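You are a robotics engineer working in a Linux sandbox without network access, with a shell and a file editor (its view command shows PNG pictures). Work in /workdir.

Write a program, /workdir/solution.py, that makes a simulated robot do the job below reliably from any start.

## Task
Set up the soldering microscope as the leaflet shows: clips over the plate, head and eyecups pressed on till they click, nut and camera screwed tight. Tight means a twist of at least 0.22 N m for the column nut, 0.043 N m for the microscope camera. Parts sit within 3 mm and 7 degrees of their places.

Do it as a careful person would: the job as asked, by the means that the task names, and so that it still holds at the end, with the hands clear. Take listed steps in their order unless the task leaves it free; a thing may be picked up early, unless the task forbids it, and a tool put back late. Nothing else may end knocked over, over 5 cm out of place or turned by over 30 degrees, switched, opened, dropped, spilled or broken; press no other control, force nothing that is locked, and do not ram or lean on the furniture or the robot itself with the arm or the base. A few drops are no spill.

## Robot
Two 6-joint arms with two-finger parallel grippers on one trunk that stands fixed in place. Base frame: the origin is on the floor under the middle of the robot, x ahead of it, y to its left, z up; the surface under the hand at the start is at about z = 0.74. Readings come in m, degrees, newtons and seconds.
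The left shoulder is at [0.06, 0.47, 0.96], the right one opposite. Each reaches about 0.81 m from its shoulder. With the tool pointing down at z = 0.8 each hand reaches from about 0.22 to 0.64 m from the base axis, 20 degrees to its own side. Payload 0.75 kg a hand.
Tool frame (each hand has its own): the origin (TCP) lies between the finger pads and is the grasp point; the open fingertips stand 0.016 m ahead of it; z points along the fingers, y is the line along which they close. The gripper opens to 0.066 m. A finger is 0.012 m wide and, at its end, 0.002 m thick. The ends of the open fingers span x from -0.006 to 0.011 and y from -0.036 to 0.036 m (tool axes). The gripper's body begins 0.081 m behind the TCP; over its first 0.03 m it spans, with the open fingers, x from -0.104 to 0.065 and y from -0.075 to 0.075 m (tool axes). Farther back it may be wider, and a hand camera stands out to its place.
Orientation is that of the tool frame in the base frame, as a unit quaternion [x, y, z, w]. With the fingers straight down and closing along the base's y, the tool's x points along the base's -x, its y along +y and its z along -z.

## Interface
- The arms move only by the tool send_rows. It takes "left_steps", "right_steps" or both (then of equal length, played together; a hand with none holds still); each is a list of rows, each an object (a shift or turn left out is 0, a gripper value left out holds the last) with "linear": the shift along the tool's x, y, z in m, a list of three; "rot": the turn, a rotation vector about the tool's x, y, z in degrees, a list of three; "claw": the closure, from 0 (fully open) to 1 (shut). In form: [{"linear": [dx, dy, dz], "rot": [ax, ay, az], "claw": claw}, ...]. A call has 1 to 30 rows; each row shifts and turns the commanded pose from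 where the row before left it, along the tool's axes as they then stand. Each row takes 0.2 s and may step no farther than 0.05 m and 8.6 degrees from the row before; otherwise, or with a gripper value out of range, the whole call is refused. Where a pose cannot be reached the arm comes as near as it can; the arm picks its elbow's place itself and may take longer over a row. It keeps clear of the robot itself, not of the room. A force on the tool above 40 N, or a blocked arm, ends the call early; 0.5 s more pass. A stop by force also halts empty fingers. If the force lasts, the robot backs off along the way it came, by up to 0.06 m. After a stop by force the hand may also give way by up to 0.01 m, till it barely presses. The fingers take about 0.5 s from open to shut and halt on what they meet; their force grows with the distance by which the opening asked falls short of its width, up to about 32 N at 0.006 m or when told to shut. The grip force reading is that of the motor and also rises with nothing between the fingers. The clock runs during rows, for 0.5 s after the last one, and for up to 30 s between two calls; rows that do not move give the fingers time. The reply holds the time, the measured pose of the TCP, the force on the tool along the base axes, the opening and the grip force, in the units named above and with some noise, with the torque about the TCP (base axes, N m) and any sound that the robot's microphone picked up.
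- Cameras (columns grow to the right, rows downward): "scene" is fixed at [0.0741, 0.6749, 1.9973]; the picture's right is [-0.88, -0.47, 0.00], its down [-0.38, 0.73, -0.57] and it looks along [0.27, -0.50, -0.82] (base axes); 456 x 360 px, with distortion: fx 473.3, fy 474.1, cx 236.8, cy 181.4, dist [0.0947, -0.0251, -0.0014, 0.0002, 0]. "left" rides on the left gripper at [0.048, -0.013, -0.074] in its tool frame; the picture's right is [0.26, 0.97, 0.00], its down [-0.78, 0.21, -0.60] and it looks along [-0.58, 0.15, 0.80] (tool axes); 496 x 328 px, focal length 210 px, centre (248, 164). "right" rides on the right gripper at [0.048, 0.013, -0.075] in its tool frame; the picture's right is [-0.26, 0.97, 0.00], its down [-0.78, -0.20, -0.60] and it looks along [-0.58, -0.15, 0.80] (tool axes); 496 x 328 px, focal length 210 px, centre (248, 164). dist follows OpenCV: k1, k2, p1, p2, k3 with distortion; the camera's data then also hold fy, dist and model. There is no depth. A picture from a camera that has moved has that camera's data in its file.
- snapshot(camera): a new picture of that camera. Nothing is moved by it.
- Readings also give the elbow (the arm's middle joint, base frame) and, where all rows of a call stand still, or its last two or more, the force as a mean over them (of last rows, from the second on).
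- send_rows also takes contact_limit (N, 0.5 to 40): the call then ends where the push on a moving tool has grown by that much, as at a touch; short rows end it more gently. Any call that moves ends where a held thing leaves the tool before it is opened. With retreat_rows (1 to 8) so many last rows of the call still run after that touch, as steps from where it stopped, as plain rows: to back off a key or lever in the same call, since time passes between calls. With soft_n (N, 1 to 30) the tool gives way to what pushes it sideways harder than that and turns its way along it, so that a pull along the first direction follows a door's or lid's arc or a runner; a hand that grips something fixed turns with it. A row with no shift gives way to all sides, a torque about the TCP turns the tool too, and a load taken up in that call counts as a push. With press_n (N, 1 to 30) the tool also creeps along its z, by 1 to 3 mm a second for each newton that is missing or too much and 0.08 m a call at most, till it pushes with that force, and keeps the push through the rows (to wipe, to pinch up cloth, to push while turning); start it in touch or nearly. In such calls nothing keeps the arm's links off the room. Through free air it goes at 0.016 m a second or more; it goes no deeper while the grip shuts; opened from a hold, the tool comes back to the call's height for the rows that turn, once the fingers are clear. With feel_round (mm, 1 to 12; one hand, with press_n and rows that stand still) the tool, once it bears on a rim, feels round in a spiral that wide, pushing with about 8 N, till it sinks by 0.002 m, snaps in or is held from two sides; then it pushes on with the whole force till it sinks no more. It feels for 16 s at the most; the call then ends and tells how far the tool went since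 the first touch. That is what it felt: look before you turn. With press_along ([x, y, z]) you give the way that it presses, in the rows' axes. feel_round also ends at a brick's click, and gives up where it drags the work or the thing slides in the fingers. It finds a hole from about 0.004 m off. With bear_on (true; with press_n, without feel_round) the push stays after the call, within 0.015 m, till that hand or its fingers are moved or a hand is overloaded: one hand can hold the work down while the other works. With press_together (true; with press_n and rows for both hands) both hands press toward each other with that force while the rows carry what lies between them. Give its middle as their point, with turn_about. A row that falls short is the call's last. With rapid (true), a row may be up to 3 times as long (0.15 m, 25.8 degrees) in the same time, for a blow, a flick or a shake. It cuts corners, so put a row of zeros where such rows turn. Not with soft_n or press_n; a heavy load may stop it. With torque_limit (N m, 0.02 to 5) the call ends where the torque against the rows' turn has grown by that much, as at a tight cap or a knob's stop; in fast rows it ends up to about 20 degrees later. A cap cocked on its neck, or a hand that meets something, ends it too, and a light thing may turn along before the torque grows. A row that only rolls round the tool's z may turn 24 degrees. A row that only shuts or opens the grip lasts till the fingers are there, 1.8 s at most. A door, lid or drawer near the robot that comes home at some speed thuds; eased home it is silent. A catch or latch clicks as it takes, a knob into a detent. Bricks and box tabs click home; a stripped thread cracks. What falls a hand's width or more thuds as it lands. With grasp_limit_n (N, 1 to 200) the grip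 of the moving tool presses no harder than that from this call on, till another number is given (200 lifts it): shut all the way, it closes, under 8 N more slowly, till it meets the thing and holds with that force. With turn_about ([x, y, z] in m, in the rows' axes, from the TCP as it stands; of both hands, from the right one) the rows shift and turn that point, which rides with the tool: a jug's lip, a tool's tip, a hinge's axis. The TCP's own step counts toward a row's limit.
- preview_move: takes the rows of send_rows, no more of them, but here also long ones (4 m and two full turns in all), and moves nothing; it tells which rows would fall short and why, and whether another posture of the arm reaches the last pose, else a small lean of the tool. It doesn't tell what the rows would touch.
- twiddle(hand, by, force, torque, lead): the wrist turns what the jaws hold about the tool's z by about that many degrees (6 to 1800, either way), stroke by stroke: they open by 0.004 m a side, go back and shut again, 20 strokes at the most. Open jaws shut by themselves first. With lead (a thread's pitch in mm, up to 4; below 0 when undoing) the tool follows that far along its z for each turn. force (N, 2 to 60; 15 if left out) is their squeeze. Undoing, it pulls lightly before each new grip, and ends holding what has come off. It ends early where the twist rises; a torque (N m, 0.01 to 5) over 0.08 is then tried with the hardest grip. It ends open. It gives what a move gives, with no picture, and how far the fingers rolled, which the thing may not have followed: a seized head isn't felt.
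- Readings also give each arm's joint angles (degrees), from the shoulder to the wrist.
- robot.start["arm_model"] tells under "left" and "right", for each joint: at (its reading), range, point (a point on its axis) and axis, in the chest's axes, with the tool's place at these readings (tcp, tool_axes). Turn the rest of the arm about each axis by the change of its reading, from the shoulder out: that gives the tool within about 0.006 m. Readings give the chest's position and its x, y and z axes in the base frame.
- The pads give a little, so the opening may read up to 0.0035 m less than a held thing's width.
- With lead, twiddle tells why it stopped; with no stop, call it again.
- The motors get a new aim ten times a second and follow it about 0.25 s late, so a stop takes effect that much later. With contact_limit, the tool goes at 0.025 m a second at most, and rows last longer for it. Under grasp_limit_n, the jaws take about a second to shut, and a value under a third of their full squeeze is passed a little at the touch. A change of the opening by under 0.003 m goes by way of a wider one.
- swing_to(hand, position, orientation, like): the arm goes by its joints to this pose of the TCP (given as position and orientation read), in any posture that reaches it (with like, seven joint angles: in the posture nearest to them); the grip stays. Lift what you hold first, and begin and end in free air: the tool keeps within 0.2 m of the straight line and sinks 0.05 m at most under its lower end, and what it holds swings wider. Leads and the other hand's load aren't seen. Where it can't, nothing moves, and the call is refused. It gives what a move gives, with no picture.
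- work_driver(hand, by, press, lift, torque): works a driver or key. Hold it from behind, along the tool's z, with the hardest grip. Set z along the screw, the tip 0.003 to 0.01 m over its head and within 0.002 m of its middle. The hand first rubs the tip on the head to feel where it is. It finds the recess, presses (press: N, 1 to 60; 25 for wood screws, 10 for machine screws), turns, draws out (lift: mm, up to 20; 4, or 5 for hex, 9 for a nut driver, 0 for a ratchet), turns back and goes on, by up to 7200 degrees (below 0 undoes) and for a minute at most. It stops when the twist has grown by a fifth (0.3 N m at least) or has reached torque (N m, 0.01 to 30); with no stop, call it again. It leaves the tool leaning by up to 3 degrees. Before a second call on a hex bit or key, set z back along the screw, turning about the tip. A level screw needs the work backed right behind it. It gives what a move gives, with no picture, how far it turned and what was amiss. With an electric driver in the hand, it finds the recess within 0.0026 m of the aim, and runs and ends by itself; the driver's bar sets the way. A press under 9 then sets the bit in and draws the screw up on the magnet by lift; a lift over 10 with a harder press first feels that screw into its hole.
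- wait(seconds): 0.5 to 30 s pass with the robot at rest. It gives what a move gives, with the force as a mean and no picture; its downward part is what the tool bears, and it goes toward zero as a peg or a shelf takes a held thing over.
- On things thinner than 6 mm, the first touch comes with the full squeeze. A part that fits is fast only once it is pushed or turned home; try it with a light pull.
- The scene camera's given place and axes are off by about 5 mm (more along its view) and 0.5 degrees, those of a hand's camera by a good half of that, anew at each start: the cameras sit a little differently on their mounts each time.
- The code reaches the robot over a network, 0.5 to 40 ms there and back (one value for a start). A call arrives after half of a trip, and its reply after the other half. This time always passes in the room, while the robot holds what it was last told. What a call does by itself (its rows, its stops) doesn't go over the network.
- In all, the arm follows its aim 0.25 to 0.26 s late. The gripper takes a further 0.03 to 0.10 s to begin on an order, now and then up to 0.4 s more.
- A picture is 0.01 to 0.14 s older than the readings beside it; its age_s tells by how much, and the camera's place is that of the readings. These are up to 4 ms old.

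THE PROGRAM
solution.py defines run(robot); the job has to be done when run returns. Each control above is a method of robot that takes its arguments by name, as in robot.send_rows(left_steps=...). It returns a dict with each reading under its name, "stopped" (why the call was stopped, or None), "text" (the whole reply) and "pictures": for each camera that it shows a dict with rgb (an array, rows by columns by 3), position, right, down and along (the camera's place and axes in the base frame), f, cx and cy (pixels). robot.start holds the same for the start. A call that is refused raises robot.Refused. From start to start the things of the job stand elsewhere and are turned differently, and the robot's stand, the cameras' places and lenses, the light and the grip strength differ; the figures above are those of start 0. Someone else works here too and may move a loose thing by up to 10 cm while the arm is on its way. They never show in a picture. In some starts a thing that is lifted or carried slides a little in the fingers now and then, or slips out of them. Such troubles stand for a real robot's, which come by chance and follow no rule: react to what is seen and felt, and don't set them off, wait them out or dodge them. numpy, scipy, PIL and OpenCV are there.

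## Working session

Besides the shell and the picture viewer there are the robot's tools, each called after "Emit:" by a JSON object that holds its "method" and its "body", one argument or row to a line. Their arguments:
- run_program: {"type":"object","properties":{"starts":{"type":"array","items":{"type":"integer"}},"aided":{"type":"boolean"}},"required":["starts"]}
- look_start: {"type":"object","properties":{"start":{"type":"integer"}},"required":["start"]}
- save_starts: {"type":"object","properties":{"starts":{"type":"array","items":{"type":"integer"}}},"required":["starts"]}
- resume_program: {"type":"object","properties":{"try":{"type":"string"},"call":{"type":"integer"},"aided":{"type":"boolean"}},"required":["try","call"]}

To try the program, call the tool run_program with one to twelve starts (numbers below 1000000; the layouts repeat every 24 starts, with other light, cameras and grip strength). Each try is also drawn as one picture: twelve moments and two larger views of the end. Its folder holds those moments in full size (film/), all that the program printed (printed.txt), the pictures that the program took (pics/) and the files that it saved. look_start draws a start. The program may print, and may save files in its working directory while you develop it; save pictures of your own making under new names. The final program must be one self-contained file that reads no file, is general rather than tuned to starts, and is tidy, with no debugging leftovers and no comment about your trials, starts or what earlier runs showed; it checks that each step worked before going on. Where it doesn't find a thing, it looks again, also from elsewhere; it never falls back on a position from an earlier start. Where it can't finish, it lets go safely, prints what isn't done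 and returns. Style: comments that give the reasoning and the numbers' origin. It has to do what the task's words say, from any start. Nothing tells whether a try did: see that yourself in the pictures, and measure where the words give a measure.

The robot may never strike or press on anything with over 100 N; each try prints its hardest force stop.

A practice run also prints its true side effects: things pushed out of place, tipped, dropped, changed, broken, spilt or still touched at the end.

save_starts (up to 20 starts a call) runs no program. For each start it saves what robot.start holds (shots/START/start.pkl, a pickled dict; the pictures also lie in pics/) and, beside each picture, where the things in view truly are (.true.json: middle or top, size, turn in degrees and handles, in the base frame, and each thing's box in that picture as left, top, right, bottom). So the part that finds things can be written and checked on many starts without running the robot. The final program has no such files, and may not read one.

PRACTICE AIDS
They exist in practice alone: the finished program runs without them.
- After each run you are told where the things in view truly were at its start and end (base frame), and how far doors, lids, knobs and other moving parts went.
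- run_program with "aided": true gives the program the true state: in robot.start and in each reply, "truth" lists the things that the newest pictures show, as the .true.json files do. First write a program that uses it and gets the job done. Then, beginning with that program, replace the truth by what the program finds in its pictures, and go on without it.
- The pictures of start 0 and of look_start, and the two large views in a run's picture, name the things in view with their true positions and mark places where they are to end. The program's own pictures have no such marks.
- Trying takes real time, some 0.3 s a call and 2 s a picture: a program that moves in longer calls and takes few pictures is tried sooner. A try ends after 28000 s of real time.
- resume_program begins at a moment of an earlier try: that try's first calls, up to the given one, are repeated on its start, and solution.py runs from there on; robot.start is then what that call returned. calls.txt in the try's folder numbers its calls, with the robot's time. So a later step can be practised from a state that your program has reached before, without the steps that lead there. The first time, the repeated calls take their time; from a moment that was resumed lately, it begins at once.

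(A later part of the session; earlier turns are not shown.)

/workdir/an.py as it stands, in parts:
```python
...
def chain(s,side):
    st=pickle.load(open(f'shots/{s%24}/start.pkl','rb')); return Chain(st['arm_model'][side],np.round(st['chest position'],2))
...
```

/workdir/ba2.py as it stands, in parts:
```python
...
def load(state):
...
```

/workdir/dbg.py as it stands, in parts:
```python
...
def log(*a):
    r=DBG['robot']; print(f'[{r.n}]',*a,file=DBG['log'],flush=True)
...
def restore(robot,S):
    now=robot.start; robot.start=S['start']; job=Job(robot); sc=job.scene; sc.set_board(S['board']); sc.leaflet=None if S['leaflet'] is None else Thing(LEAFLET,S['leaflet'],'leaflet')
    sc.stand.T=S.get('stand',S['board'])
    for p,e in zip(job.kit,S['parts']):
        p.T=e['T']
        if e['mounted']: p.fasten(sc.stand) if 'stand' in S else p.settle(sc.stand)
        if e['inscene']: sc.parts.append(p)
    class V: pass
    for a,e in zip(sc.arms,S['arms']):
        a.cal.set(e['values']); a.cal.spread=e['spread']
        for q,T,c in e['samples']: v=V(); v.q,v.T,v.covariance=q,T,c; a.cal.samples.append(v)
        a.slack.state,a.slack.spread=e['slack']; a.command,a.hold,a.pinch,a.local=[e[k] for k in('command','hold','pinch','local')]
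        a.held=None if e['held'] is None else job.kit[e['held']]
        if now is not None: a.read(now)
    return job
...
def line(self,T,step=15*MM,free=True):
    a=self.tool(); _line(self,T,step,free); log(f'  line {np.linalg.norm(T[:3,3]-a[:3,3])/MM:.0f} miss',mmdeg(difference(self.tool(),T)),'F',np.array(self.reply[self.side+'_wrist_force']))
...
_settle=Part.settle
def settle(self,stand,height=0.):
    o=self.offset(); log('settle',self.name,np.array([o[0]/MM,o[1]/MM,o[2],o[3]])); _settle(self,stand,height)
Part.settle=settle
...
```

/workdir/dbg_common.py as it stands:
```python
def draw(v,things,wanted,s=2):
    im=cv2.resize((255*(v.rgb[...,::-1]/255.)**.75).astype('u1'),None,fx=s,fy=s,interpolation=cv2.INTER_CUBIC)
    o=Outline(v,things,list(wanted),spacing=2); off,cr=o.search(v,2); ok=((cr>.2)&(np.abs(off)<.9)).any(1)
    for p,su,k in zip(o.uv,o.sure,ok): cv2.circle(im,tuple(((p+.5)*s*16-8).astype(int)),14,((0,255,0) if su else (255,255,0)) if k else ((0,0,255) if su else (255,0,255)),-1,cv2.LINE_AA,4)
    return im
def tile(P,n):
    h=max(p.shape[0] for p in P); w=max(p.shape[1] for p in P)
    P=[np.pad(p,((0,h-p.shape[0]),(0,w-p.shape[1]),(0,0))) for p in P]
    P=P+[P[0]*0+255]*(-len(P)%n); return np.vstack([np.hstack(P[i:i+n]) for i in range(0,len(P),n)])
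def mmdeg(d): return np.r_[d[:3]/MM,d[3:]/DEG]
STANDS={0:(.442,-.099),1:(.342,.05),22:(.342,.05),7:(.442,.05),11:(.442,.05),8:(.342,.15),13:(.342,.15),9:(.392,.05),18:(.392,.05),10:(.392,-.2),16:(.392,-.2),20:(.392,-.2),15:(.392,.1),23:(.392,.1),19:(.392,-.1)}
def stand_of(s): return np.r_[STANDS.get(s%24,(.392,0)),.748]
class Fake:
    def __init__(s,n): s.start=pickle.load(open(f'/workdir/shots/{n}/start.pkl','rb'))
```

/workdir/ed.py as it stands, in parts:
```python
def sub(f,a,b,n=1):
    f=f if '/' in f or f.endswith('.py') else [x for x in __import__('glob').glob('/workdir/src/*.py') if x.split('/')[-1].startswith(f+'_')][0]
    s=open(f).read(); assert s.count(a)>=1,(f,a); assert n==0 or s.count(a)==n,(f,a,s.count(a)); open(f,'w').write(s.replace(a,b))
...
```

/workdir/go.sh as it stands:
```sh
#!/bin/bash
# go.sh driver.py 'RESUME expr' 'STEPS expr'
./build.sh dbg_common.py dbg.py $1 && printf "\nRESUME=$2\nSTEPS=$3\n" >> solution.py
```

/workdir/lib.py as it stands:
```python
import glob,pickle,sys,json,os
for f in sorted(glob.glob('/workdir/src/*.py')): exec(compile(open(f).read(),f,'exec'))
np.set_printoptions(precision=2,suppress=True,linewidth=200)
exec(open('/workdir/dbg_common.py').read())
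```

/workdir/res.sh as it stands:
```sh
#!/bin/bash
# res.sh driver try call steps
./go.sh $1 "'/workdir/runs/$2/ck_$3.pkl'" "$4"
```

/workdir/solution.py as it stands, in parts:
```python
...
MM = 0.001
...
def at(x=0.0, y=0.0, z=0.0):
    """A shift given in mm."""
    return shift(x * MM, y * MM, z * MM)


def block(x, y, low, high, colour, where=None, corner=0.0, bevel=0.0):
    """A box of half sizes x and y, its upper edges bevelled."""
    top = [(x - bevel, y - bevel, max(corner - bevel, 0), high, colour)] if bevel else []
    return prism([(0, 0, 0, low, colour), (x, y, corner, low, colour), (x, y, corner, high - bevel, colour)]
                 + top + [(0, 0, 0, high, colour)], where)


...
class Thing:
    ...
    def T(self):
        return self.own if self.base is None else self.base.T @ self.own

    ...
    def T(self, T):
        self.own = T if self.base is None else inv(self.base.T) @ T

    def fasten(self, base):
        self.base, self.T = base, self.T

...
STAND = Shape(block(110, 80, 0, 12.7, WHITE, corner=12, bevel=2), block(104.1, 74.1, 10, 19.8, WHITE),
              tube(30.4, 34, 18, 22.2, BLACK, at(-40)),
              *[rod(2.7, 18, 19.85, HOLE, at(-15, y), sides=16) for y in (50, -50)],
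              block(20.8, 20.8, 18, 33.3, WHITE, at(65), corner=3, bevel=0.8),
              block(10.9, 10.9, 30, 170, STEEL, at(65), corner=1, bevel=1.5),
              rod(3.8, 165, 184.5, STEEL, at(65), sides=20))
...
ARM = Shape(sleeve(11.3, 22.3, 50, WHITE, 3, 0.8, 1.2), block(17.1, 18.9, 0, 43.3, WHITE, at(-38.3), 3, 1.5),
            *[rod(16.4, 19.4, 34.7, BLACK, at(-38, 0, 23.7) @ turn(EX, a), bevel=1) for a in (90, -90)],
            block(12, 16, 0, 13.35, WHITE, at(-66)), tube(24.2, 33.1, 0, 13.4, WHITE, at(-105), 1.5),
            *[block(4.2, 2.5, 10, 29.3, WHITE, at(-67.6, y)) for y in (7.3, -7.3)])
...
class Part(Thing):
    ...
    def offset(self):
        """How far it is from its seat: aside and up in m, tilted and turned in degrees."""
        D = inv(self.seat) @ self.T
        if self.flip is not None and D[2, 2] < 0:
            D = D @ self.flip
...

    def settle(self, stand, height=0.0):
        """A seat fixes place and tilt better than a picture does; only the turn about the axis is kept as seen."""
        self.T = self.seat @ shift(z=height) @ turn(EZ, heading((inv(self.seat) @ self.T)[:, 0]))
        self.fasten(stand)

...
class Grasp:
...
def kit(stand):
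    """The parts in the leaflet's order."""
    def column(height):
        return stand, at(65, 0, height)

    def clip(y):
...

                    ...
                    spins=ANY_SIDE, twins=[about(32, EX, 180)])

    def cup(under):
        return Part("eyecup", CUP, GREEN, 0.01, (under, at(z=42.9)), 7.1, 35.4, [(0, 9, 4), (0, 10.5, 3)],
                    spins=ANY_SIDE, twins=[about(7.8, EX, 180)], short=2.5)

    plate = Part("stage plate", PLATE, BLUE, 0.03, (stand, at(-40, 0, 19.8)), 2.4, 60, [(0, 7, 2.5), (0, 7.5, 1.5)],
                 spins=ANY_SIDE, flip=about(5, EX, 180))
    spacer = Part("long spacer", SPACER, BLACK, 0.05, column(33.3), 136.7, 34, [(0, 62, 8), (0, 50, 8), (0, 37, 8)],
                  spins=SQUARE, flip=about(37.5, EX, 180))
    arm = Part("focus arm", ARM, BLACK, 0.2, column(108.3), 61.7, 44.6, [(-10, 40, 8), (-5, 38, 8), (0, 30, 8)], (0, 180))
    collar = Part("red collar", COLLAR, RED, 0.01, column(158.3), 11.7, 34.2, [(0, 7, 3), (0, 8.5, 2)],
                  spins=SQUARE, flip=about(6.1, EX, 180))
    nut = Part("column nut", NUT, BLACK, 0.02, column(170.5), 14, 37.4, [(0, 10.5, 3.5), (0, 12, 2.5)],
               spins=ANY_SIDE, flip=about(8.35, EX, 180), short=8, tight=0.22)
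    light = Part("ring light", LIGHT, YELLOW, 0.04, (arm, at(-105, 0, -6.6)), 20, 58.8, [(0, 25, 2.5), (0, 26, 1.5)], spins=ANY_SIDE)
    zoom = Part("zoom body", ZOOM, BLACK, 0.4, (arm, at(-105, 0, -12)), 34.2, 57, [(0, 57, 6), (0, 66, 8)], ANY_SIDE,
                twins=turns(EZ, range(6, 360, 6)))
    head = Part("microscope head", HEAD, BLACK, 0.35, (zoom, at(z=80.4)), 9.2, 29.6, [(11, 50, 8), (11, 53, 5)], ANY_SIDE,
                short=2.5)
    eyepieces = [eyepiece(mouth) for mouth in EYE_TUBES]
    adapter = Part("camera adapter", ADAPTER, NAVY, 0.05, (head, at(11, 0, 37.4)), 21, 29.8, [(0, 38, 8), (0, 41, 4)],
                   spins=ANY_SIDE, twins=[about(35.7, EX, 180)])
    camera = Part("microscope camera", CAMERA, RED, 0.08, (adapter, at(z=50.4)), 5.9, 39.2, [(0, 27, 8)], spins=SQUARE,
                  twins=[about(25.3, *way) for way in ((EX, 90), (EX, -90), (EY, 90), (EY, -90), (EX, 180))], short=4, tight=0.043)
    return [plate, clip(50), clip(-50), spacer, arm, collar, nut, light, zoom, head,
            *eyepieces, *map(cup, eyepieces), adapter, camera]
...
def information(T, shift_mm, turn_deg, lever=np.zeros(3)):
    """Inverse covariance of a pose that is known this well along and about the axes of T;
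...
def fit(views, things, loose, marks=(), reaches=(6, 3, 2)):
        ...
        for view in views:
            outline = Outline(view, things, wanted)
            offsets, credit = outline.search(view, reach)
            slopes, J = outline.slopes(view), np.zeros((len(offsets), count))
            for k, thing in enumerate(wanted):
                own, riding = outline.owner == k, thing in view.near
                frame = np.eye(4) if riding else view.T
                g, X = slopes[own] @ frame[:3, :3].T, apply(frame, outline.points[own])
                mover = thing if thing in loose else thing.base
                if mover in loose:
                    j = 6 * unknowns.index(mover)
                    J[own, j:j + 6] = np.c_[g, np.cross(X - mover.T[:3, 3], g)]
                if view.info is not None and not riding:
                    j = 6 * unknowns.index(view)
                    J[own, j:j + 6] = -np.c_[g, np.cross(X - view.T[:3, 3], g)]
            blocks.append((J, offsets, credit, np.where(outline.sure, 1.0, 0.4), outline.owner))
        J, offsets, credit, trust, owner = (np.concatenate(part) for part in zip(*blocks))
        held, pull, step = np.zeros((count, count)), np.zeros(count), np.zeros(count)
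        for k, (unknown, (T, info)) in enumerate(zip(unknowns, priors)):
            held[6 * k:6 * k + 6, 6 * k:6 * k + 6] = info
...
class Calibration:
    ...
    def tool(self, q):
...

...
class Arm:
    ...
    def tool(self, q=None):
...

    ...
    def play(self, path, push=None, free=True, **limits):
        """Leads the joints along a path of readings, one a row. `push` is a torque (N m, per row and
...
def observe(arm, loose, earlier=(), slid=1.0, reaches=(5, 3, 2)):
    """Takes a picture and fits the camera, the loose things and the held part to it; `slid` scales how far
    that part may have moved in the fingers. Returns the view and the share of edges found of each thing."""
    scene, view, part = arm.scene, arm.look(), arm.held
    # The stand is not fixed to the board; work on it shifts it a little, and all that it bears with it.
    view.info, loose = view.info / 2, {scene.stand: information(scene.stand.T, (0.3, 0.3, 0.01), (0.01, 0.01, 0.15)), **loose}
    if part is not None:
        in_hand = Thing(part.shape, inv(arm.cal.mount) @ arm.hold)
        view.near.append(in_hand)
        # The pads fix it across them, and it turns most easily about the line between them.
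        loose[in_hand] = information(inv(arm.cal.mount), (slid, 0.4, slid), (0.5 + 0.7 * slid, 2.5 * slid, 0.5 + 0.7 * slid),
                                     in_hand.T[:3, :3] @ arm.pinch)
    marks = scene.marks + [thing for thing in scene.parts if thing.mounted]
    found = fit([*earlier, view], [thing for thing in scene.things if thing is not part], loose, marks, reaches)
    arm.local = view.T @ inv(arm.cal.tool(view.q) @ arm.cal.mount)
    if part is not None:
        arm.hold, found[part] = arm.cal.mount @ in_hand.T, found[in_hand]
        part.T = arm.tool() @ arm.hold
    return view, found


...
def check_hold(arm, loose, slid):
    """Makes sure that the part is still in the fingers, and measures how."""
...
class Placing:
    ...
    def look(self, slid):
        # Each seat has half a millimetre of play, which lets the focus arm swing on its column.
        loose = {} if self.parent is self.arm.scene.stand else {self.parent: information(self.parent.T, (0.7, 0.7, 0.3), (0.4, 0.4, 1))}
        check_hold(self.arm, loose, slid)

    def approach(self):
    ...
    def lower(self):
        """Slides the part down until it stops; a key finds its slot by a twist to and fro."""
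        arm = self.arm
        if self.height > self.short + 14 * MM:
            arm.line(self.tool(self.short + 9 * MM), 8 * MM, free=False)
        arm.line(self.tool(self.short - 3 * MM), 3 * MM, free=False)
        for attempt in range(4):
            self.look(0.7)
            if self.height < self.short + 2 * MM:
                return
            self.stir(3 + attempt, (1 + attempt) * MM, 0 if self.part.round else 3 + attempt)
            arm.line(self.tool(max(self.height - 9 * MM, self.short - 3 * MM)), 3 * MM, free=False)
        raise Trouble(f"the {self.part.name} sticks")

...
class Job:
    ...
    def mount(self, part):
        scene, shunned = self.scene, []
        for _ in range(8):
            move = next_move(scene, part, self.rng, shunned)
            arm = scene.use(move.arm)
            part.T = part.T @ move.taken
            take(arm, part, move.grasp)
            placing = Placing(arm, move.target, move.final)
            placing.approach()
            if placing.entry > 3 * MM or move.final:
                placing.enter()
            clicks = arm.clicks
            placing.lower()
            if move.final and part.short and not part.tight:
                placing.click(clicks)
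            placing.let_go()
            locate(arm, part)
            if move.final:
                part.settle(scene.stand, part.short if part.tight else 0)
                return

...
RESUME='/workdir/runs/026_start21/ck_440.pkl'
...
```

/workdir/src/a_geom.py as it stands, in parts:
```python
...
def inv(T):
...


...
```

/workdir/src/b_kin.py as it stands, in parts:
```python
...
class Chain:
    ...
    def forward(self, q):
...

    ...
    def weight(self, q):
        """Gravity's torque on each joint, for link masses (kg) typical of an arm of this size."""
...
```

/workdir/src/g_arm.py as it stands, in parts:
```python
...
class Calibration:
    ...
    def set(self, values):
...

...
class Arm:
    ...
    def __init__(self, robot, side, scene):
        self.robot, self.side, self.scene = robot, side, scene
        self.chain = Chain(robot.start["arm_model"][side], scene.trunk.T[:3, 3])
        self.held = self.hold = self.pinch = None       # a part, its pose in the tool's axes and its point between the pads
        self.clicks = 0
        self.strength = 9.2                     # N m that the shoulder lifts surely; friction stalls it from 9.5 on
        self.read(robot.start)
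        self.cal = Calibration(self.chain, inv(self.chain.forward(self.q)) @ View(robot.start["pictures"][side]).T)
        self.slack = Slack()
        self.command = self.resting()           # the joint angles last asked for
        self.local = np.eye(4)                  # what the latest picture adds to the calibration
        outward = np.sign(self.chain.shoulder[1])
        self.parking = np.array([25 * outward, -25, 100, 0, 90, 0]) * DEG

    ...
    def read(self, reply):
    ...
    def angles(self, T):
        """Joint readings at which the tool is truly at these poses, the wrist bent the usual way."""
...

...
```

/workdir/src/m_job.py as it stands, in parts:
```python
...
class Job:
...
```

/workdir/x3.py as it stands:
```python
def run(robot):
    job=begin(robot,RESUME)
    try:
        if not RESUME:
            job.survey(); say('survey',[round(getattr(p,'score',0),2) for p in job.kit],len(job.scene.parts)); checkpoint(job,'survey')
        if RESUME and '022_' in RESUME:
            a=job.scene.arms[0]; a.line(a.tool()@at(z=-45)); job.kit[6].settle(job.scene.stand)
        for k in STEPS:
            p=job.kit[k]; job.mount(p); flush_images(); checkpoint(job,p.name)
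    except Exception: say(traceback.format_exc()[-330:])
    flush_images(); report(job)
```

```bash
cd /workdir; cat ed.py; cat > e.py <<'E'
from ed import *
sub('da_','column(33.3), 136.7','column(33.8), 136.2')
sub('da_','column(108.3), 61.7','column(108.8), 61.2')
sub('da_','column(158.3), 11.7','column(158.8), 11.2')
sub('da_','column(170.5), 14','column(170.8), 13.7')
sub('da_','(arm, at(-105, 0, -6.6)), 20','(arm, at(-105, 0, -6.1)), 19.5')
sub('da_','BLACK, 0.4, (arm, at(-105, 0, -12)), 34.2','BLACK, 0.2, (arm, at(-105, 0, -11.3)), 34.2')
sub('da_','BLACK, 0.35, (zoom','BLACK, 0.2, (zoom')
sub('d_sh','block(20.8, 20.8, 18, 33.3','block(20.8, 20.8, 18, 33.8')
sub('da_','''    def settle(self, stand, height=0.0):''','''    def settle(self, height=0.0):''')
sub('da_','self.fasten(stand)','self.fasten(self.parent)')
sub('e_vis','''                mover = thing if thing in loose else thing.base
''','''                mover = thing
                while mover not in loose and mover.base is not None:
                    mover = mover.base
''')
sub('k_sk','''    # The stand is not fixed to the board; work on it shifts it a little, and all that it bears with it.
    view.info, loose = view.info / 2, {scene.stand: information(scene.stand.T, (0.3, 0.3, 0.01), (0.01, 0.01, 0.15)), **loose}
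''','''    # Work shifts the stand on the board and swings the focus arm on its column, each with all that it bears.
    bases = {scene.stand: information(scene.stand.T, (0.3, 0.3, 0.01), (0.01, 0.01, 0.15))}
    bases.update({thing: information(thing.T, 0.05, (0.03, 0.03, 0.3)) for thing in scene.parts if thing.shape is ARM and thing.mounted})
    view.info, loose = view.info / 2, {**bases, **loose}
''')
sub('k_sk','''        # Each seat has half a millimetre of play, which lets the focus arm swing on its column.
        loose = {} if self.parent is self.arm.scene.stand else {self.parent: information(self.parent.T, (0.7, 0.7, 0.3), (0.4, 0.4, 1))}
        check_hold(self.arm, loose, slid)
''','''        """Higher up, the play of the seats below adds up; the part that takes this one is fitted within that play."""
        parent, loose = self.parent, {}
        if parent.shape not in (STAND, ARM):
            parent.settle()
            loose = {parent: information(parent.T, (0.7, 0.7, 0.4), (0.4, 0.4, 1), parent.T[:3, :3] @ parent.shape.middle)}
        check_hold(self.arm, loose, slid)
''')
sub('k_sk','if self.height < self.short + 2 * MM:','if self.height < self.short + np.clip(self.entry / 4, 2 * MM, 3 * MM):')
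sub('m_job','part.settle(scene.stand, part.short if part.tight else 0)','part.settle(part.short if part.tight else 0)')
sub('dbg.py','''def settle(self,stand,height=0.):
    o=self.offset(); log('settle',self.name,np.array([o[0]/MM,o[1]/MM,o[2],o[3]])); _settle(self,stand,height)''','''def settle(self,height=0.):
    o=self.offset()
    if not self.mounted: log('settle',self.name,np.array([o[0]/MM,o[1]/MM,o[2],o[3]]))
    _settle(self,height)''')
sub('dbg.py',"if e['mounted']: p.fasten(sc.stand) if 'stand' in S else p.settle(sc.stand)","if e['mounted']: p.settle(p.offset()[1] if p.tight and p.offset()[1]>2*MM else 0)")
sub('x3.py',"""        if RESUME and '022_' in RESUME:
            a=job.scene.arms[0]; a.line(a.tool()@at(z=-45)); job.kit[6].settle(job.scene.stand)
""","")
E
python3 e.py; ./res.sh x3.py 026_start21 440 '[8,9,10,11,12,13,14]'; tail -3 solution.py
```

```text
def sub(f,a,b,n=1):
    f=f if '/' in f or f.endswith('.py') else [x for x in __import__('glob').glob('/workdir/src/*.py') if x.split('/')[-1].startswith(f+'_')][0]
    s=open(f).read(); assert s.count(a)>=1,(f,a); assert n==0 or s.count(a)==n,(f,a,s.count(a)); open(f,'w').write(s.replace(a,b))
def cut(f,a,b,new=''):
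    f=f if '/' in f or f.endswith('.py') else [x for x in __import__('glob').glob('/workdir/src/*.py') if x.split('/')[-1].startswith(f+'_')][0]
    s=open(f).read(); i=s.index(a); j=s.index(b,i+1) if b else len(s); open(f,'w').write(s[:i]+new+s[j:])
2216 solution.py

RESUME='/workdir/runs/026_start21/ck_440.pkl'
STEPS=[8,9,10,11,12,13,14]Traceback (most recent call last):
  File "/workdir/e.py", line 2, in <module>
    sub('da_','column(33.3), 136.7','column(33.8), 136.2')
    ~~~^^^^^^^^^^^^^^^^^^^^^^^^^^^^^^^^^^^^^^^^^^^^^^^^^^^
  File "/workdir/ed.py", line 2, in sub
    f=f if '/' in f or f.endswith('.py') else [x for x in __import__('glob').glob('/workdir/src/*.py') if x.split('/')[-1].startswith(f+'_')][0]
                                              ~~~~~~~~~~~~~~~~~~~~~~~~~~~~~~~~~~~~~~~~~~~~~~~~~~~~~~~~~~~~~~~~~~~~~~~~~~~~~~~~~~~~~~~~~~~~~~~^^^
IndexError: list index out of range
```

Emit:
{"method": "resume_program", "body": {
  "try": "026_start21",
  "call": 440,
  "aided": true
}}

```text
start 21: the program ran to its end; ended at 867 s after 61 calls; force stops 0; side effects: mi zoom is still touched; picture: runs/037_start21/film.png
truly, at the start (base frame, m): stage plate middle [0.271, 0.173, 0.753], turned -123.0 degrees; stage clip middle [0.38, 0.428, 0.745], turned 129.0 degrees; stage clip middle [0.341, 0.346, 0.753], turned -174.0 degrees; long spacer middle [0.441, 0.306, 0.785], turned 88.0 degrees; focus arm middle [0.444, 0.236, 0.773], turned -90.0 degrees; red collar middle [0.362, 0.12, 0.754], turned 84.0 degrees; ring light middle [0.501, 0.404, 0.759], turned 5.0 degrees; zoom body middle [0.579, -0.038, 0.785], turned 63.0 degrees; eyepiece middle [0.394, -0.205, 0.773], turned 71.0 degrees; eyepiece middle [0.317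, -0.453, 0.765], turned -30.0 degrees; camera adapter middle [0.312, -0.267, 0.776], turned -132.0 degrees; column nut middle [0.492, 0.336, 0.756], turned -90.0 degrees; microscope head middle [0.394, -0.4, 0.781], turned 94.0 degrees; eyecup middle [0.589, 0.046, 0.748], turned -127.0 degrees; eyecup middle [0.497, -0.384, 0.754], turned -78.0 degrees; microscope camera middle [0.607, -0.118, 0.761], turned -96.0 degrees
truly, at the end (base frame, m): stage plate middle [0.352, 0.001, 0.773], turned -148.0 degrees; stage clip middle [0.38, 0.428, 0.745], turned 129.0 degrees; stage clip middle [0.37, 0.035, 0.776], turned -25.0 degrees; long spacer middle [0.458, 0.001, 0.819], turned 90.0 degrees; focus arm middle [0.4, 0.001, 0.882], turned -90.0 degrees; red collar middle [0.458, 0.002, 0.913], turned 89.0 degrees; ring light middle [0.352, 0.001, 0.865], turned -59.0 degrees; zoom body middle [0.357, 0.001, 0.892], turned -88.0 degrees; eyepiece middle [0.394, -0.205, 0.773], turned 71.0 degrees; eyepiece middle [0.317, -0.453, 0.765], turned -30.0 degrees; camera adapter middle [0.312, -0.267, 0.776], turned -132.0 degrees; column nut middle [0.457, 0.002, 0.927], turned 1.0 degrees; microscope head middle [0.394, -0.401, 0.781], turned 94.0 degrees; eyecup middle [0.589, 0.046, 0.748], turned -127.0 degrees; eyecup middle [0.497, -0.384, 0.754], turned -78.0 degrees; microscope camera middle [0.607, -0.118, 0.761], turned -96.0 degrees
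[440] PLAN zoom body right cost 4.3 lean -40 final False 3s
[468] PLAN zoom body right cost 0.5 lean 10 final True 1s
[501] elf,*a,**k); log(f' {name}{tuple(round(x,4) for x in a)} h {h/MM:.1f} -> {self.height/MM:.1f}',np.array(self.arm.reply[self.arm.side+'_wrist_force'])); return r
                     ~^^^^^^^^^^^^^
  File "solution.py", line 1979, in lower
    raise Trouble(f"the {self.part.name} sticks")
<run_path>.Trouble: the zoom body sticks
```

```bash
cd /workdir; cat > ed.py <<'E'
import glob
def path(f):
    if '/' in f or f.endswith('.py'): return f
    L=[x for x in sorted(glob.glob('/workdir/src/*.py')) if x.split('/')[-1].startswith(f if '_' in f else f+'_')]; assert len(L)==1,(f,L); return L[0]
def sub(f,a,b,n=1):
    f=path(f); s=open(f).read(); assert s.count(a)>=1,(f,a); assert n==0 or s.count(a)==n,(f,a,s.count(a)); open(f,'w').write(s.replace(a,b))
def cut(f,a,b,new=''):
    f=path(f); s=open(f).read(); i=s.index(a); j=s.index(b,i+1) if b else len(s); open(f,'w').write(s[:i]+new+s[j:])
E
python3 e.py && ./res.sh x3.py 026_start21 440 '[8,9,10,11,12,13,14]'
```

```text
2223 solution.py
```

Emit:
{"method": "resume_program", "body": {
  "try": "026_start21",
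  "call": 440,
  "aided": true
}}

```text
start 21: the program ran to its end; ended at 797 s after 14 calls; force stops 1, the hardest at 40 N; side effects: mi zoom is still touched; picture: runs/038_start21/film.png
truly, at the start (base frame, m): stage plate middle [0.271, 0.173, 0.753], turned -123.0 degrees; stage clip middle [0.38, 0.428, 0.745], turned 129.0 degrees; stage clip middle [0.341, 0.346, 0.753], turned -174.0 degrees; long spacer middle [0.441, 0.306, 0.785], turned 88.0 degrees; focus arm middle [0.444, 0.236, 0.773], turned -90.0 degrees; red collar middle [0.362, 0.12, 0.754], turned 84.0 degrees; ring light middle [0.501, 0.404, 0.759], turned 5.0 degrees; zoom body middle [0.579, -0.038, 0.785], turned 63.0 degrees; eyepiece middle [0.394, -0.205, 0.773], turned 71.0 degrees; eyepiece middle [0.317, -0.453, 0.765], turned -30.0 degrees; camera adapter middle [0.312, -0.267, 0.776], turned -132.0 degrees; column nut middle [0.492, 0.336, 0.756], turned -90.0 degrees; microscope head middle [0.394, -0.4, 0.781], turned 94.0 degrees; eyecup middle [0.589, 0.046, 0.748], turned -127.0 degrees; eyecup middle [0.497, -0.384, 0.754], turned -78.0 degrees; microscope camera middle [0.607, -0.118, 0.761], turned -96.0 degrees
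truly, at the end (base frame, m): stage plate middle [0.352, 0.002, 0.773], turned -148.0 degrees; stage clip middle [0.38, 0.428, 0.745], turned 129.0 degrees; stage clip middle [0.37, 0.035, 0.776], turned -25.0 degrees; long spacer middle [0.458, 0.001, 0.819], turned 90.0 degrees; focus arm middle [0.4, 0.002, 0.882], turned -90.0 degrees; red collar middle [0.458, 0.002, 0.913], turned 89.0 degrees; ring light middle [0.353, 0.002, 0.865], turned -54.0 degrees; zoom body middle [0.562, -0.05, 0.806], turned 63.0 degrees; eyepiece middle [0.394, -0.205, 0.773], turned 71.0 degrees; eyepiece middle [0.317, -0.453, 0.765], turned -30.0 degrees; camera adapter middle [0.312, -0.267, 0.776], turned -132.0 degrees; column nut middle [0.458, 0.002, 0.927], turned 1.0 degrees; microscope head middle [0.394, -0.401, 0.781], turned 94.0 degrees; eyecup middle [0.589, 0.046, 0.748], turned -127.0 degrees; eyecup middle [0.497, -0.384, 0.754], turned -78.0 degrees; microscope camera middle [0.607, -0.118, 0.761], turned -96.0 degrees
[440] PLAN zoom body right cost 3.4 lean 40 final False 3s
[454] ^^^^^^
  File "solution.py", line 1076, in call
    raise Trouble(f"the {self.side} arm was stopped: {reply['stopped']}")
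<run_path>.Trouble: the right arm was stopped: stopped in row 5 (right hand): the force on the tool passed its limit at 40 N (the readings are from after the stop); the commanded pose is now the measured one
```

```bash
cd /workdir; cat runs/038_start21/log.txt | cut -c1-260; tail -16 runs/038_start21/calls.txt | cut -c1-300; grep -h "mass zoom" runs/03[67]*/log.txt
```

```text
[440] settle stage plate [0. 0. 0. 0.]
[440] settle stage clip [0.  0.  0.  0.6]
[440] settle long spacer [ 0.  -0.5  0.   0.1]
[440] settle focus arm [ 0.6  0.1  0.2 -0.4]
[440] settle red collar [ 0.  -0.5  0.  -0.1]
[440] settle column nut [ 0.  -0.3  0.   0. ]
[440] settle ring light [ 0.6 -0.7  0.2  0. ]
[440] PLAN zoom body right cost 3.4 lean 40 final False 3s
[445] look local [ 0.1  0.   0.1  0.  -0.  -0. ] stand [0.4 0.5 0.2] 0.74 | zoom body 0.66/512 d[-0.6 -0.  -1.   0.2  0.3  0.3] truth-me [-0.3 -0.3  0.1] tilt 0/0
[446]   line 25 miss [-0.6  1.6  0.7 -0.   0.4 -0.1] F [-11.3  -7.1   2.1]
[447] look local [ 0.  -0.2 -0.1 -0.   0.   0. ] stand [0.4 0.5 0.2] 0.69 | zoom body 0.64/1098 d[-0.1  0.1  0.1  0.1  0.  -0.1] truth-me [-0.2 -0.4 -0. ] tilt 0/0
[448]   line 12 miss [-1.  -0.8  0.5 -0.2 -0.2  0.2] F [-10.5  -7.3   2.4]
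[449]   line 9 miss [-0.3  1.1 -0.1 -0.1 -0.4  0.1] F [-11.7  -8.1   3.1]
[450]   grip 0.0 -> 54.6 32.7 [ 0.4  0.2  0.5  0.1 -0.   0.2]
[451]    mass zoom body 0.27 +- 0.05
[451]   line 30 miss [ 0.4  0.9 -5.5  0.2  0.4 -0. ] F [ 1.9  0.8 -9.9]
[452] look local [-0. -0. -0. -0.  0. -0.] stand [0.4 0.5 0.2] 0.00 | held 0.54/660 d[0.3 0.  1.  0.3 0.7 0.4] truth-me [-1.4 -0.6  0.8] tilt 0/1
[454] REPLY send_rows stopped in row 5 (right hand): the force on the tool passed its limit at 40 N (the readings are from after the stop); the commanded pose is now the measured one {'stops so far': '1, the hardest at 40 N', 'stopped in row 5 (right hand)': '
stops so far: 1, the hardest at 40 N
stopped in row 5 (right hand): the force on the tool passed its limit at 40 N (the readings are from after the stop); the commanded pose is now the measured one
[454] ^^^^^^
  File "solution.py", line 1076, in call
    raise Trouble(f"the {self.side} arm was stopped: {reply['stopped']}")
<run_path>.Trouble: the right arm was stopped: stopped in row 5 (right hand): the force on the tool passed its limit at 40 N (the readings are from after the stop); the commanded pose is now the measured one

[454]    stage plate off seat [-0.  0.  0.] tilt 0.0
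[454]    stage clip off seat [ 0. -0.  0.] tilt 0.0
[454]    long spacer off seat [ 0. -0.  0.] tilt 0.0
[454]    focus arm off seat [ 0.1 -0.1 -0. ] tilt 0.0
[454]    red collar off seat [0. 0. 0.] tilt 0.0
[454]    column nut off seat [0. 0. 0.] tilt 0.0
[454]    ring light off seat [-0.  0.  0.] tilt 0.0
439 772.0 s send_rows
440 772.0 s snapshot
441 776.8 s swing_to
442 781.3 s send_rows
443 782.1 s swing_to
444 786.8 s send_rows
445 786.8 s snapshot
446 788.3 s send_rows
447 788.3 s snapshot
448 789.6 s send_rows
449 790.9 s send_rows
450 792.5 s send_rows
451 793.9 s send_rows
452 793.9 s snapshot
453 795.1 s swing_to
454 796.5 s send_rows
[451]    mass zoom body 0.28 +- 0.05
[457]    mass zoom body 0.07 +- 0.02
[459]    mass zoom body 0.11 +- 0.02
[475]    mass zoom body 0.21 +- 0.08
[480]    mass zoom body 0.13 +- 0.06
[482]    mass zoom body 0.16 +- 0.06
[453]    mass zoom body 0.27 +- 0.05
[459]    mass zoom body 0.04 +- 0.02
[461]    mass zoom body 0.07 +- 0.02
[478]    mass zoom body 0.10 +- 0.08
[483]    mass zoom body 0.16 +- 0.06
[485]    mass zoom body 0.22 +- 0.06
```

```bash
cd /workdir; cat src/b_kin.py | sed -n 1,60p; cat > t19.py <<'E'
from lib import *
import pickle,glob
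S=pickle.load(open('runs/026_start21/ck_440.pkl','rb'))
class R: start=S['start']
job=Job(R)
def obs(run):
    f=open(glob.glob(f'runs/{run}_*')[0]+'/obs.pkl','rb'); O=[]
    while True:
        try: O.append(pickle.load(f))
        except EOFError: return O
for run in ('036','038','016','026'):
  for o in obs(run):
    for a,e in zip(job.scene.arms,S['arms']):
        if np.sign(o['mount'][1,3])==(1 if a.side=='right' else -1):
            a.cal.set(e['values']); q=a.angles(o['T']@inv(o['mount']))
            reach=np.linalg.norm((a.chain.forward(q)[:3,3]-a.chain.shoulder)[:2])
            if reach>0.55: print(run,o['n'],a.side,o['held'],np.degrees(q).round(0),f'w {0.73*a.chain.weight(q)[1]:.2f} reach {reach:.2f}')
a=job.scene.arms[1]
print(max(0.73*a.chain.weight(q)[1] for a,e in zip(job.scene.arms,S['arms']) for q,_,_ in e['samples']))
E
python3 t19.py
```

```text
# ---------------------------------------------------------------- the arms' geometry

class Chain:
    """One arm as six turning joints. Angles are radians about +z, +y, +y, +z, +y, +z of the
    arm stretched upward, in which posture the tool's axes are those of the base."""

    AXES = np.array([EZ, EY, EY, EZ, EY, EZ])
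    MOVING = [0, 1, 3, 4, 5, 6]                 # the readings' third joint is a dummy

    def __init__(self, model, chest):
        points = np.array(model["point"], float)[self.MOVING]
        axes = unit(np.array(model["axis"], float)[self.MOVING])
        at = np.array(model["at"], float)[self.MOVING] * DEG
        undo, self.points, self.signs = np.eye(4), np.zeros((6, 3)), np.zeros(6)
        for j in range(6):
            self.points[j] = apply(undo, points[j]) + chest
            self.signs[j] = np.sign(undo[:3, :3] @ axes[j] @ self.AXES[j])
            R = rot(-axes[j] * at[j])
            undo = undo @ pose(R, points[j] - R @ points[j])
        self.tcp = apply(undo, model["tcp"]) + chest
        self.shoulder = self.points[1].copy()
        self.points[:, 1] = self.tcp[1] = self.shoulder[1]
        self.points[3:, 0] = self.tcp[0] = self.points[2, 0]
        self.limits = np.sort(np.array(model["range"], float)[self.MOVING] * DEG * self.signs[:, None])
        upper = self.points[2] - self.shoulder
        self.upper, self.crank = np.linalg.norm(upper), np.arctan2(upper[0], upper[2])
        self.fore = self.points[4, 2] - self.points[2, 2]
        self.hand = self.tcp[2] - self.points[4, 2]

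    def frames(self, q):
        """For angles (..., 6): the tool's pose, and each joint's point and axis."""
        R, p = np.eye(3), np.zeros(3)
        points, axes = np.zeros(q.shape + (3,)), np.zeros(q.shape + (3,))
        for j, axis in enumerate(self.AXES):
            points[..., j, :], axes[..., j, :] = R @ self.points[j] + p, R @ axis
            K, angle = np.cross(np.eye(3), axis), q[..., j, None, None]
            R = R @ (np.eye(3) + np.sin(angle) * K + (1 - np.cos(angle)) * (K @ K))
            p = points[..., j, :] - R @ self.points[j]
        return poses(R, R @ self.tcp + p), points, axes

    def forward(self, q):
        return self.frames(q)[0]

    def jacobian(self, q, point=None):
        """Shift of a point that rides with the tool (else the TCP), and the tool's turn, per radian of each joint."""
        T, points, axes = self.frames(q)
        point = T[..., :3, 3] if point is None else point
        return np.concatenate([np.cross(axes, point[..., None, :] - points), axes], -1).swapaxes(-1, -2)

    def weight(self, q):
        """Gravity's torque on each joint, for link masses (kg) typical of an arm of this size."""
        T, points, axes = self.frames(q)
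        shoulder, elbow, wrist = (points[..., j, :] for j in (1, 2, 4))
        links = [(0.8, (shoulder + elbow) / 2, 1), (0.75, elbow + 0.6 * (wrist - elbow), 3),
                 (0.8, (T @ [-0.02, 0, -0.125, 1])[..., :3], 5)]
        return sum((np.cross(centre[..., None, :] - points, -9.81 * mass * EZ) * axes).sum(-1) * (np.arange(6) <= last)
                   for mass, centre, last in links)

    def solve_all(self, T):
036 445 right None [ 36.  46.  71.  18.  28. 152.] w 6.14 reach 0.64
036 447 right None [ 36.  51.  65.  19.  29. 151.] w 6.35 reach 0.66
036 452 right 8 [ 36.  52.  60.  17.  32. 154.] w 6.48 reach 0.67
036 479 right 8 [60. 39. 49. -9. 88. 43.] w 6.09 reach 0.55
036 481 right 8 [60. 39. 51. -9. 85. 43.] w 6.08 reach 0.55
036 486 right 8 [60. 40. 59. -9. 77. 45.] w 6.08 reach 0.55
036 489 right 8 [60. 39. 60. -9. 76. 45.] w 6.06 reach 0.55
036 492 right 8 [ 60.  39.  61. -10.  75.  46.] w 6.04 reach 0.55
036 495 right 8 [ 61.  38.  63. -11.  73.  46.] w 5.99 reach 0.55
038 445 right None [ 36.  46.  69.  18.  30. -28.] w 6.36 reach 0.65
038 447 right None [ 36.  52.  63.  18.  31. -27.] w 6.59 reach 0.66
038 452 right 8 [ 36.  54.  56.  16.  35. -25.] w 6.73 reach 0.68Traceback (most recent call last):
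  File "/workdir/t19.py", line 12, in <module>
    for o in obs(run):
             ~~~^^^^^
  File "/workdir/t19.py", line 7, in obs
    f=open(glob.glob(f'runs/{run}_*')[0]+'/obs.pkl','rb'); O=[]
FileNotFoundError: [Errno 2] No such file or directory: 'runs/016_start21/obs.pkl'
```

```bash
cd /workdir; cat > e.py <<'E'
from ed import *
sub('g_arm','self.strength = 9.2                     # N m that the shoulder lifts surely; friction stalls it from 9.5 on','self.strength = 7.8                     # N m that the shoulder lifts surely; friction stalls it from 8 on')
E
python3 e.py && ./res.sh x3.py 026_start21 440 '[8,9,10,11,12,13,14]'
```

```text
2223 solution.py
```

Emit:
{"method": "resume_program", "body": {
  "try": "026_start21",
  "call": 440,
  "aided": true
}}

```text
start 21: the program ran to its end; ended at 936 s after 106 calls; force stops 0; side effects: mi head is still touched; picture: runs/039_start21/film.png
truly, at the start (base frame, m): stage plate middle [0.271, 0.173, 0.753], turned -123.0 degrees; stage clip middle [0.38, 0.428, 0.745], turned 129.0 degrees; stage clip middle [0.341, 0.346, 0.753], turned -174.0 degrees; long spacer middle [0.441, 0.306, 0.785], turned 88.0 degrees; focus arm middle [0.444, 0.236, 0.773], turned -90.0 degrees; red collar middle [0.362, 0.12, 0.754], turned 84.0 degrees; ring light middle [0.501, 0.404, 0.759], turned 5.0 degrees; zoom body middle [0.579, -0.038, 0.785], turned 63.0 degrees; eyepiece middle [0.394, -0.205, 0.773], turned 71.0 degrees; eyepiece middle [0.317, -0.453, 0.765], turned -30.0 degrees; camera adapter middle [0.312, -0.267, 0.776], turned -132.0 degrees; column nut middle [0.492, 0.336, 0.756], turned -90.0 degrees; microscope head middle [0.394, -0.4, 0.781], turned 94.0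 degrees; eyecup middle [0.589, 0.046, 0.748], turned -127.0 degrees; eyecup middle [0.497, -0.384, 0.754], turned -78.0 degrees; microscope camera middle [0.607, -0.118, 0.761], turned -96.0 degrees
truly, at the end (base frame, m): stage plate middle [0.352, 0.002, 0.773], turned -148.0 degrees; stage clip middle [0.38, 0.428, 0.745], turned 129.0 degrees; stage clip middle [0.37, 0.035, 0.776], turned -25.0 degrees; long spacer middle [0.458, 0.002, 0.819], turned 90.0 degrees; focus arm middle [0.4, 0.002, 0.882], turned -90.0 degrees; red collar middle [0.458, 0.002, 0.913], turned 89.0 degrees; ring light middle [0.352, 0.001, 0.865], turned -59.0 degrees; zoom body middle [0.359, 0.001, 0.891], turned -88.0 degrees; eyepiece middle [0.317, -0.453, 0.765], turned -30.0 degrees; camera adapter middle [0.312, -0.267, 0.776], turned -132.0 degrees; column nut middle [0.458, 0.002, 0.927], turned 1.0 degrees; microscope head middle [0.344, 0.002, 0.967], turned -93.0 degrees; eyecup middle [0.589, 0.046, 0.748], turned -127.0 degrees; eyecup middle [0.497, -0.384, 0.754], turned -78.0 degrees; microscope camera middle [0.607, -0.118, 0.761], turned -96.0 degrees; microscope stand middle [0.393, 0.002, 0.84], turned -90.0 degrees
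[440] PLAN zoom body right cost 4.5 lean -40 final False 3s
[466] PLAN zoom body right cost 0.5 lean 10 final True 0s
[493] PLAN microscope head right cost 1.1 lean 10 final True 0s
[546] ,**k); log(f' {name}{tuple(round(x,4) for x in a)} h {h/MM:.1f} -> {self.height/MM:.1f}',np.array(self.arm.reply[self.arm.side+'_wrist_force'])); return r
                     ~^^^^^^^^^^^^^
  File "solution.py", line 1986, in lower
    raise Trouble(f"the {self.part.name} sticks")
<run_path>.Trouble: the microscope head sticks
```

```bash
cd /workdir; sed -n '/^\[483\]/,$p' runs/039_start21/log.txt | cut -c1-250 | grep -v "off seat"; ls runs/039_start21; ls runs | tail -2
```

```text
[483]   line 9 miss [ 0.6 -0.5 -0.9 -0.1 -0.  -0.1] F [-3.7 -6.  -2.6]
[483]  enter() h 40.9 -> 27.8 [-3.7 -6.  -2.6]
[484]   line 19 miss [ 1.3 -0.7  0.9  0.2 -0.3 -0. ] F [2.  0.8 1.4]
[485]   line 13 miss [ 1.1 -0.3  9.5  0.2 -0.7  0.1] F [ 0.7  2.7 14.5]
[486] look local [-0.2 -0.1 -0.3  0.1  0.   0. ] stand [0.5 0.8 0.2] 0.62 | held 0.61/737 d[ 0.1 -0.1  0.   0.2  0.2  0.2] truth-me [-0.4 -0.2  0.4] tilt 1/1
[487]  stir(3, 0.001, 3) h 6.2 -> 2.1 [ 3.7  6.8 -4.7]
[488]   line 5 miss [ 1.5 -0.7  3.  -0.  -0.2 -0.1] F [ 5.2  9.4 -2.2]
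[489] look local [-0.1 -0.   0.   0.1 -0.  -0. ] stand [0.4 0.9 0.1] 0.59 | held 0.62/737 d[-0.1  0.  -0.   0.1  0.2  0.1] truth-me [-0.2 -0.3  0.3] tilt 0/0
[489]  lower() h 27.8 -> 0.3 [ 5.2  9.4 -2.2]
[490]   grip 66.0 -> 66.2 0.1 [ 0.1 -0.2  1.3 -0.  -0.   0. ]
[491]   line 11 miss [-0.3  0.5  0.3 -0.1  0.1  0. ] F [ 0.6  1.4 -3.8]
[492]   line 28 miss [-0.4 -0.2  2.  -0.1 -0.  -0.2] F [ 0.8  0.7 -5.1]
[493] look local [-0.   0.2 -0.1  0.1 -0.  -0. ] stand [0.4 0.9 0.1] 0.68 | zoom body 0.58/589 d[ 0.2  0.3 -0.   0.1 -0.1 -1.6] truth-me [-0.4 -0.3  0.4] tilt 0/0
[493] settle zoom body [ 2.   0.3  0.2 -2.2]
[493] CHECKPOINT zoom body real 108s
[493] PLAN microscope head right cost 1.1 lean 10 final True 0s
[496] look local [ 0.1 -0.  -0.2 -0.1 -0.   0. ] stand [0.4 0.9 0.1] 0.00 | microscope head 0.69/595 d[-0.5 -0.6 -0.5 -0.1  0.1 -0.3] truth-me [ 0.5 -0.1  0.3] tilt 11/11
[497]   line 27 miss [ 1.9 -0.3 -0.3  0.1 -0.3 -0. ] F [ 1.3 -1.   4.5]
[498] look local [-0.1  0.5 -0.3 -0.1 -0.1 -0.1] stand [0.4 0.9 0.1] 0.00 | microscope head 0.70/1166 d[0.  0.1 0.1 0.3 0.4 0.1] truth-me [0.2 0.  0.3] tilt 11/11
[499]   grip 53.6 -> 54.2 0.1 [-0.2  0.  -0.9 -0.1  0.   0.1]
[500]   line 11 miss [ 1.2  0.4 -0.3 -0.1 -0.3  0.1] F [-0.6  0.8  5. ]
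[501]   line 8 miss [ 1.1  0.5  0.3  0.3 -0.1 -0. ] F [ 1.5 -0.1  4.6]
[502]   grip 0.0 -> 28.8 33.6 [-1.2 -0.6 -0.6 -0.2  0.1  0.2]
[503]    mass microscope head 0.53 +- 0.14
[503]   line 30 miss [-0.8 -0.9 -1.3 -0.3  0.2  0.1] F [ 0.9 -0.8 -9.2]
[504] look local [-0.1  0.1  0.  -0.1  0.1 -0.1] stand [0.4 0.9 0.1] 0.00 | held 0.72/509 d[ 0.6 -0.3 -0.3 -0.1  0.3  0.3] truth-me [ 0.7  0.6 -0.2] tilt 10/11
[507] look local [-0.3 -0.4 -0.3  0.  -0.  -0.1] stand [0.6 0.9 0.1] 0.57 | zoom body 0.00/0 d[-0. -0.  0.  0. -0. -0.] truth-me [ 1.4 -0.2  0.7] tilt 0/0 | held 0.61/551 d[ 0.2 -0.  -0.3  0.3 -0.  -0.1] truth-me [ 0.1  0.1 -0. ] tilt 1/1
[508]    mass microscope head 0.13 +- 0.09
[508]   line 12 miss [-0.5  0.1  0.2  0.1  0.1  0. ] F [12.1 19.4  1.5]
[509] look local [-0.4 -0.3 -0.2 -0.  -0.  -0.1] stand [0.6 0.8 0.1] 0.67 | zoom body 0.00/0 d[-0. -0. -0.  0.  0. -0.] truth-me [ 1.4 -0.1  0.7] tilt 0/0 | held 0.61/548 d[ 0.   0.   0.  -0.1  0.   0. ] truth-me [ 0.2 -0.2  0.3] tilt 1/0
[510]    mass microscope head 0.14 +- 0.09
[510]   line 6 miss [ 0.3  0.  -1.2  0.2  0.1 -0.1] F [12.3 18.7  2. ]
[511]   line 8 miss [ 0.4 -0.7  4.6  0.5 -0.3 -0.1] F [11.4 17.1  2.8]
[512]  stir(3.0, 0.002) h 8.2 -> 7.3 [ -9.6 -14.   -4.8]
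[513]   line 11 miss [-0.9  0.1 -1.2 -0.3  0.1  0. ] F [-4.  -5.5 -7.5]
[514] look local [-0.4 -0.3 -0.5  0.1  0.  -0. ] stand [0.6 0.9 0.1] 0.62 | zoom body 0.00/0 d[-0. -0.  0. -0.  0. -0.] truth-me [0.4 0.1 0.7] tilt 0/0 | held 0.34/504 d[ 0.5 -0.3  0.8  1.5  2.3 -2. ] truth-me [ 0.3 -0.1  0.1] tilt 2/3
[515] look local [-0.4 -0.2 -0.1  0.1  0.  -0. ] stand [0.6 0.8 0.1] 0.72 | zoom body 0.00/0 d[-0. -0. -0. -0. -0. -0.] truth-me [0.4 0.1 0.7] tilt 0/0 | held 0.64/533 d[ 0.6  0.  -0.  -0.1 -3.4 -5.9] truth-me [ 0.2 -0.  -0.3] tilt 3/3
[516]    mass microscope head 0.20 +- 0.10
[516]   line 5 miss [-0.2 -0.5  0.6 -0.1  0.   0.2] F [-0.2 -0.7 -1. ]
[517]   line 10 miss [ 0.  -0.4  4.7  0.3 -0.2  0.1] F [12.6 17.4  4.5]
[518]  stir(3.5, 0.0025) h 8.4 -> 7.6 [ -8.5 -13.6  -4.7]
[519]   line 11 miss [-0.5 -1.5 -3.8 -0.3  0.2  0.1] F [ -8.  -12.5  -8.9]
[520] look local [-0.6 -0.6 -0.3  0.   0.  -0. ] stand [0.6 0.9 0.2] 0.69 | zoom body 0.00/0 d[-0. -0.  0.  0.  0.  0.] truth-me [-0.6 -0.7  0.7] tilt 0/0 | held 0.66/578 d[-0.   0.  -0.   0.1  0.1 -0.1] truth-me [ 0.2 -0.5 -0.4] tilt 1/1
[521]    mass microscope head 0.11 +- 0.09
[521]   line 2 miss [-0.8 -0.6  0.5 -0.1  0.   0.3] F [13.8 19.7  0.9]
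[522]   line 10 miss [-0.3 -0.1  4.3  0.3 -0.2  0. ] F [12.9 16.7  4.4]
[523]  stir(4.0, 0.003) h 7.9 -> 6.9 [ -8.9 -13.7  -3.9]
[524]   line 11 miss [-1.5 -0.2  0.1  0.1  0.3  0. ] F [-10.5 -15.5  -8.5]
[525] look local [-0.4 -0.8 -0.3  0.   0.  -0.1] stand [0.6 1.  0.2] 0.71 | zoom body 0.00/0 d[-0. -0.  0.  0.  0.  0.] truth-me [-0.6 -0.6  0.7] tilt 0/0 | held 0.65/564 d[-0.1 -0.   0.  -0.1  0.7 -0.4] truth-me [-0.1 -0.8  0.3] tilt 1/1
[526]    mass microscope head 0.24 +- 0.09
[526]   line 6 miss [ 0.2 -0.2  0.2 -0.2  0.1 -0.2] F [14.  20.4  2. ]
[527]   line 9 miss [-0.2 -0.3  4.4  0.4 -0.4  0.2] F [11.6 16.9  2.8]
[528]  stir(4.5, 0.0035) h 8.0 -> 7.0 [ -7.9 -13.8  -4.7]
[529]   line 11 miss [-0.6 -1.2  0.7 -0.1 -0.1  0. ] F [-10.1 -14.7  -8.6]
[530] look local [-0.4 -0.4 -0.4  0.1  0.1 -0.1] stand [0.7 1.  0.2] 0.60 | zoom body 0.00/0 d[-0. -0.  0. -0. -0.  0.] truth-me [-0.6 -0.5  0.7] tilt 0/0 | held 0.64/551 d[-0.1 -0.   0.  -0.   0.6 -0.1] truth-me [ 0.1 -0.4 -0.1] tilt 1/1
[531]    mass microscope head 0.27 +- 0.10
[531]   line 6 miss [ 0.5  0.5 -0.7  0.  -0.1 -0.1] F [13.3 19.5  0.7]
[532]   line 8 miss [ 0.1 -0.4  4.1  0.3 -0.3 -0. ] F [11.9 18.3  3.7]
[533]  stir(5.0, 0.004) h 7.8 -> 6.4 [ -9.5 -16.3  -1.4]
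[533]  enter() h 18.5 -> 6.4 [ -9.5 -16.3  -1.4]
[534]   line 7 miss [-0.1 -0.3  7.   0.5 -0.3 -0.2] F [10.5 14.8  5.1]
[535] look local [-0.4 -0.2  0.   0.1 -0.   0.1] stand [0.7 1.  0.2] 0.61 | zoom body 0.00/0 d[-0. -0.  0. -0. -0.  0.] truth-me [-0.6  0.6  0.7] tilt 0/0 | held 0.64/555 d[-0.1  0.   0.  -0.   0.3 -0.1] truth-me [ 0.4 -0.3  0. ] tilt 1/0
[536]  stir(3, 0.001, 3) h 6.8 -> 7.0 [ -9.4 -13.6  -3.7]
[537]   line 8 miss [ 0.3 -0.7  7.7  0.7 -0.3  0. ] F [10.1 14.7  5. ]
[538] look local [-0.3 -0.3 -0.3  0.   0.  -0.1] stand [0.6 1.  0.2] 0.60 | zoom body 0.00/0 d[-0. -0.  0.  0.  0. -0.] truth-me [0.4 0.7 0.7] tilt 0/0 | held 0.65/561 d[-0. -0.  0. -0. -0. -0.] truth-me [-0.1  0.4  0.1] tilt 1/1
[539]  stir(4, 0.002, 4) h 6.7 -> 6.9 [ -9.8 -14.1  -4.1]
[540]   line 7 miss [ 0.4 -0.7  7.3  0.3 -0.3 -0.1] F [10.1 14.4  4.8]
[541] look local [-0.3 -0.3 -0.2  0.1 -0.  -0. ] stand [0.7 0.9 0.2] 0.62 | zoom body 0.00/0 d[-0. -0.  0.  0. -0. -0.] truth-me [0.4 0.8 0.7] tilt 0/0 | held 0.65/558 d[-0.   0.   0.  -0.   0.2 -0.1] truth-me [-0.  -0.5 -0. ] tilt 1/0
[542]  stir(5, 0.003, 5) h 6.8 -> 6.8 [ -8.6 -12.8  -2.7]
[543]   line 7 miss [ 0.7 -0.6  6.2  0.4 -0.3 -0. ] F [4.1 5.6 9.8]
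[544] look local [-0.3 -0.3 -0.2  0.1 -0.  -0. ] stand [0.6 0.9 0.2] 0.64 | zoom body 0.00/0 d[-0. -0.  0.  0.  0. -0.] truth-me [-0.6 -0.2  0.6] tilt 0/0 | held 0.65/558 d[-0.1 -0.  -0.1 -0.   1.4  0.1] truth-me [-0.3 -0.3 -0.2] tilt 1/1
[545]  stir(6, 0.004, 6) h 5.9 -> 5.2 [ -8.6 -11.8  -0.8]
[546]   line 6 miss [ 0.9 -0.1  4.7  0.4 -0.2 -0.2] F [ 6.4  8.  11.4]
[546] ,**k); log(f' {name}{tuple(round(x,4) for x in a)} h {h/MM:.1f} -> {self.height/MM:.1f}',np.array(self.arm.reply[self.arm.side+'_wrist_force'])); return r
                     ~^^^^^^^^^^^^^
  File "solution.py", line 1986, in lower
    raise Trouble(f"the {self.part.name} sticks")
<run_path>.Trouble: the microscope head sticks

calls.txt
ck_493.pkl
film
film.png
im_471.jpg
im_493.jpg
im_525.jpg
im_546.jpg
log.txt
obs.pkl
pics
printed.txt
solution.py
038_start21
039_start21
```

View /workdir/runs/039_start21/im_525.jpg

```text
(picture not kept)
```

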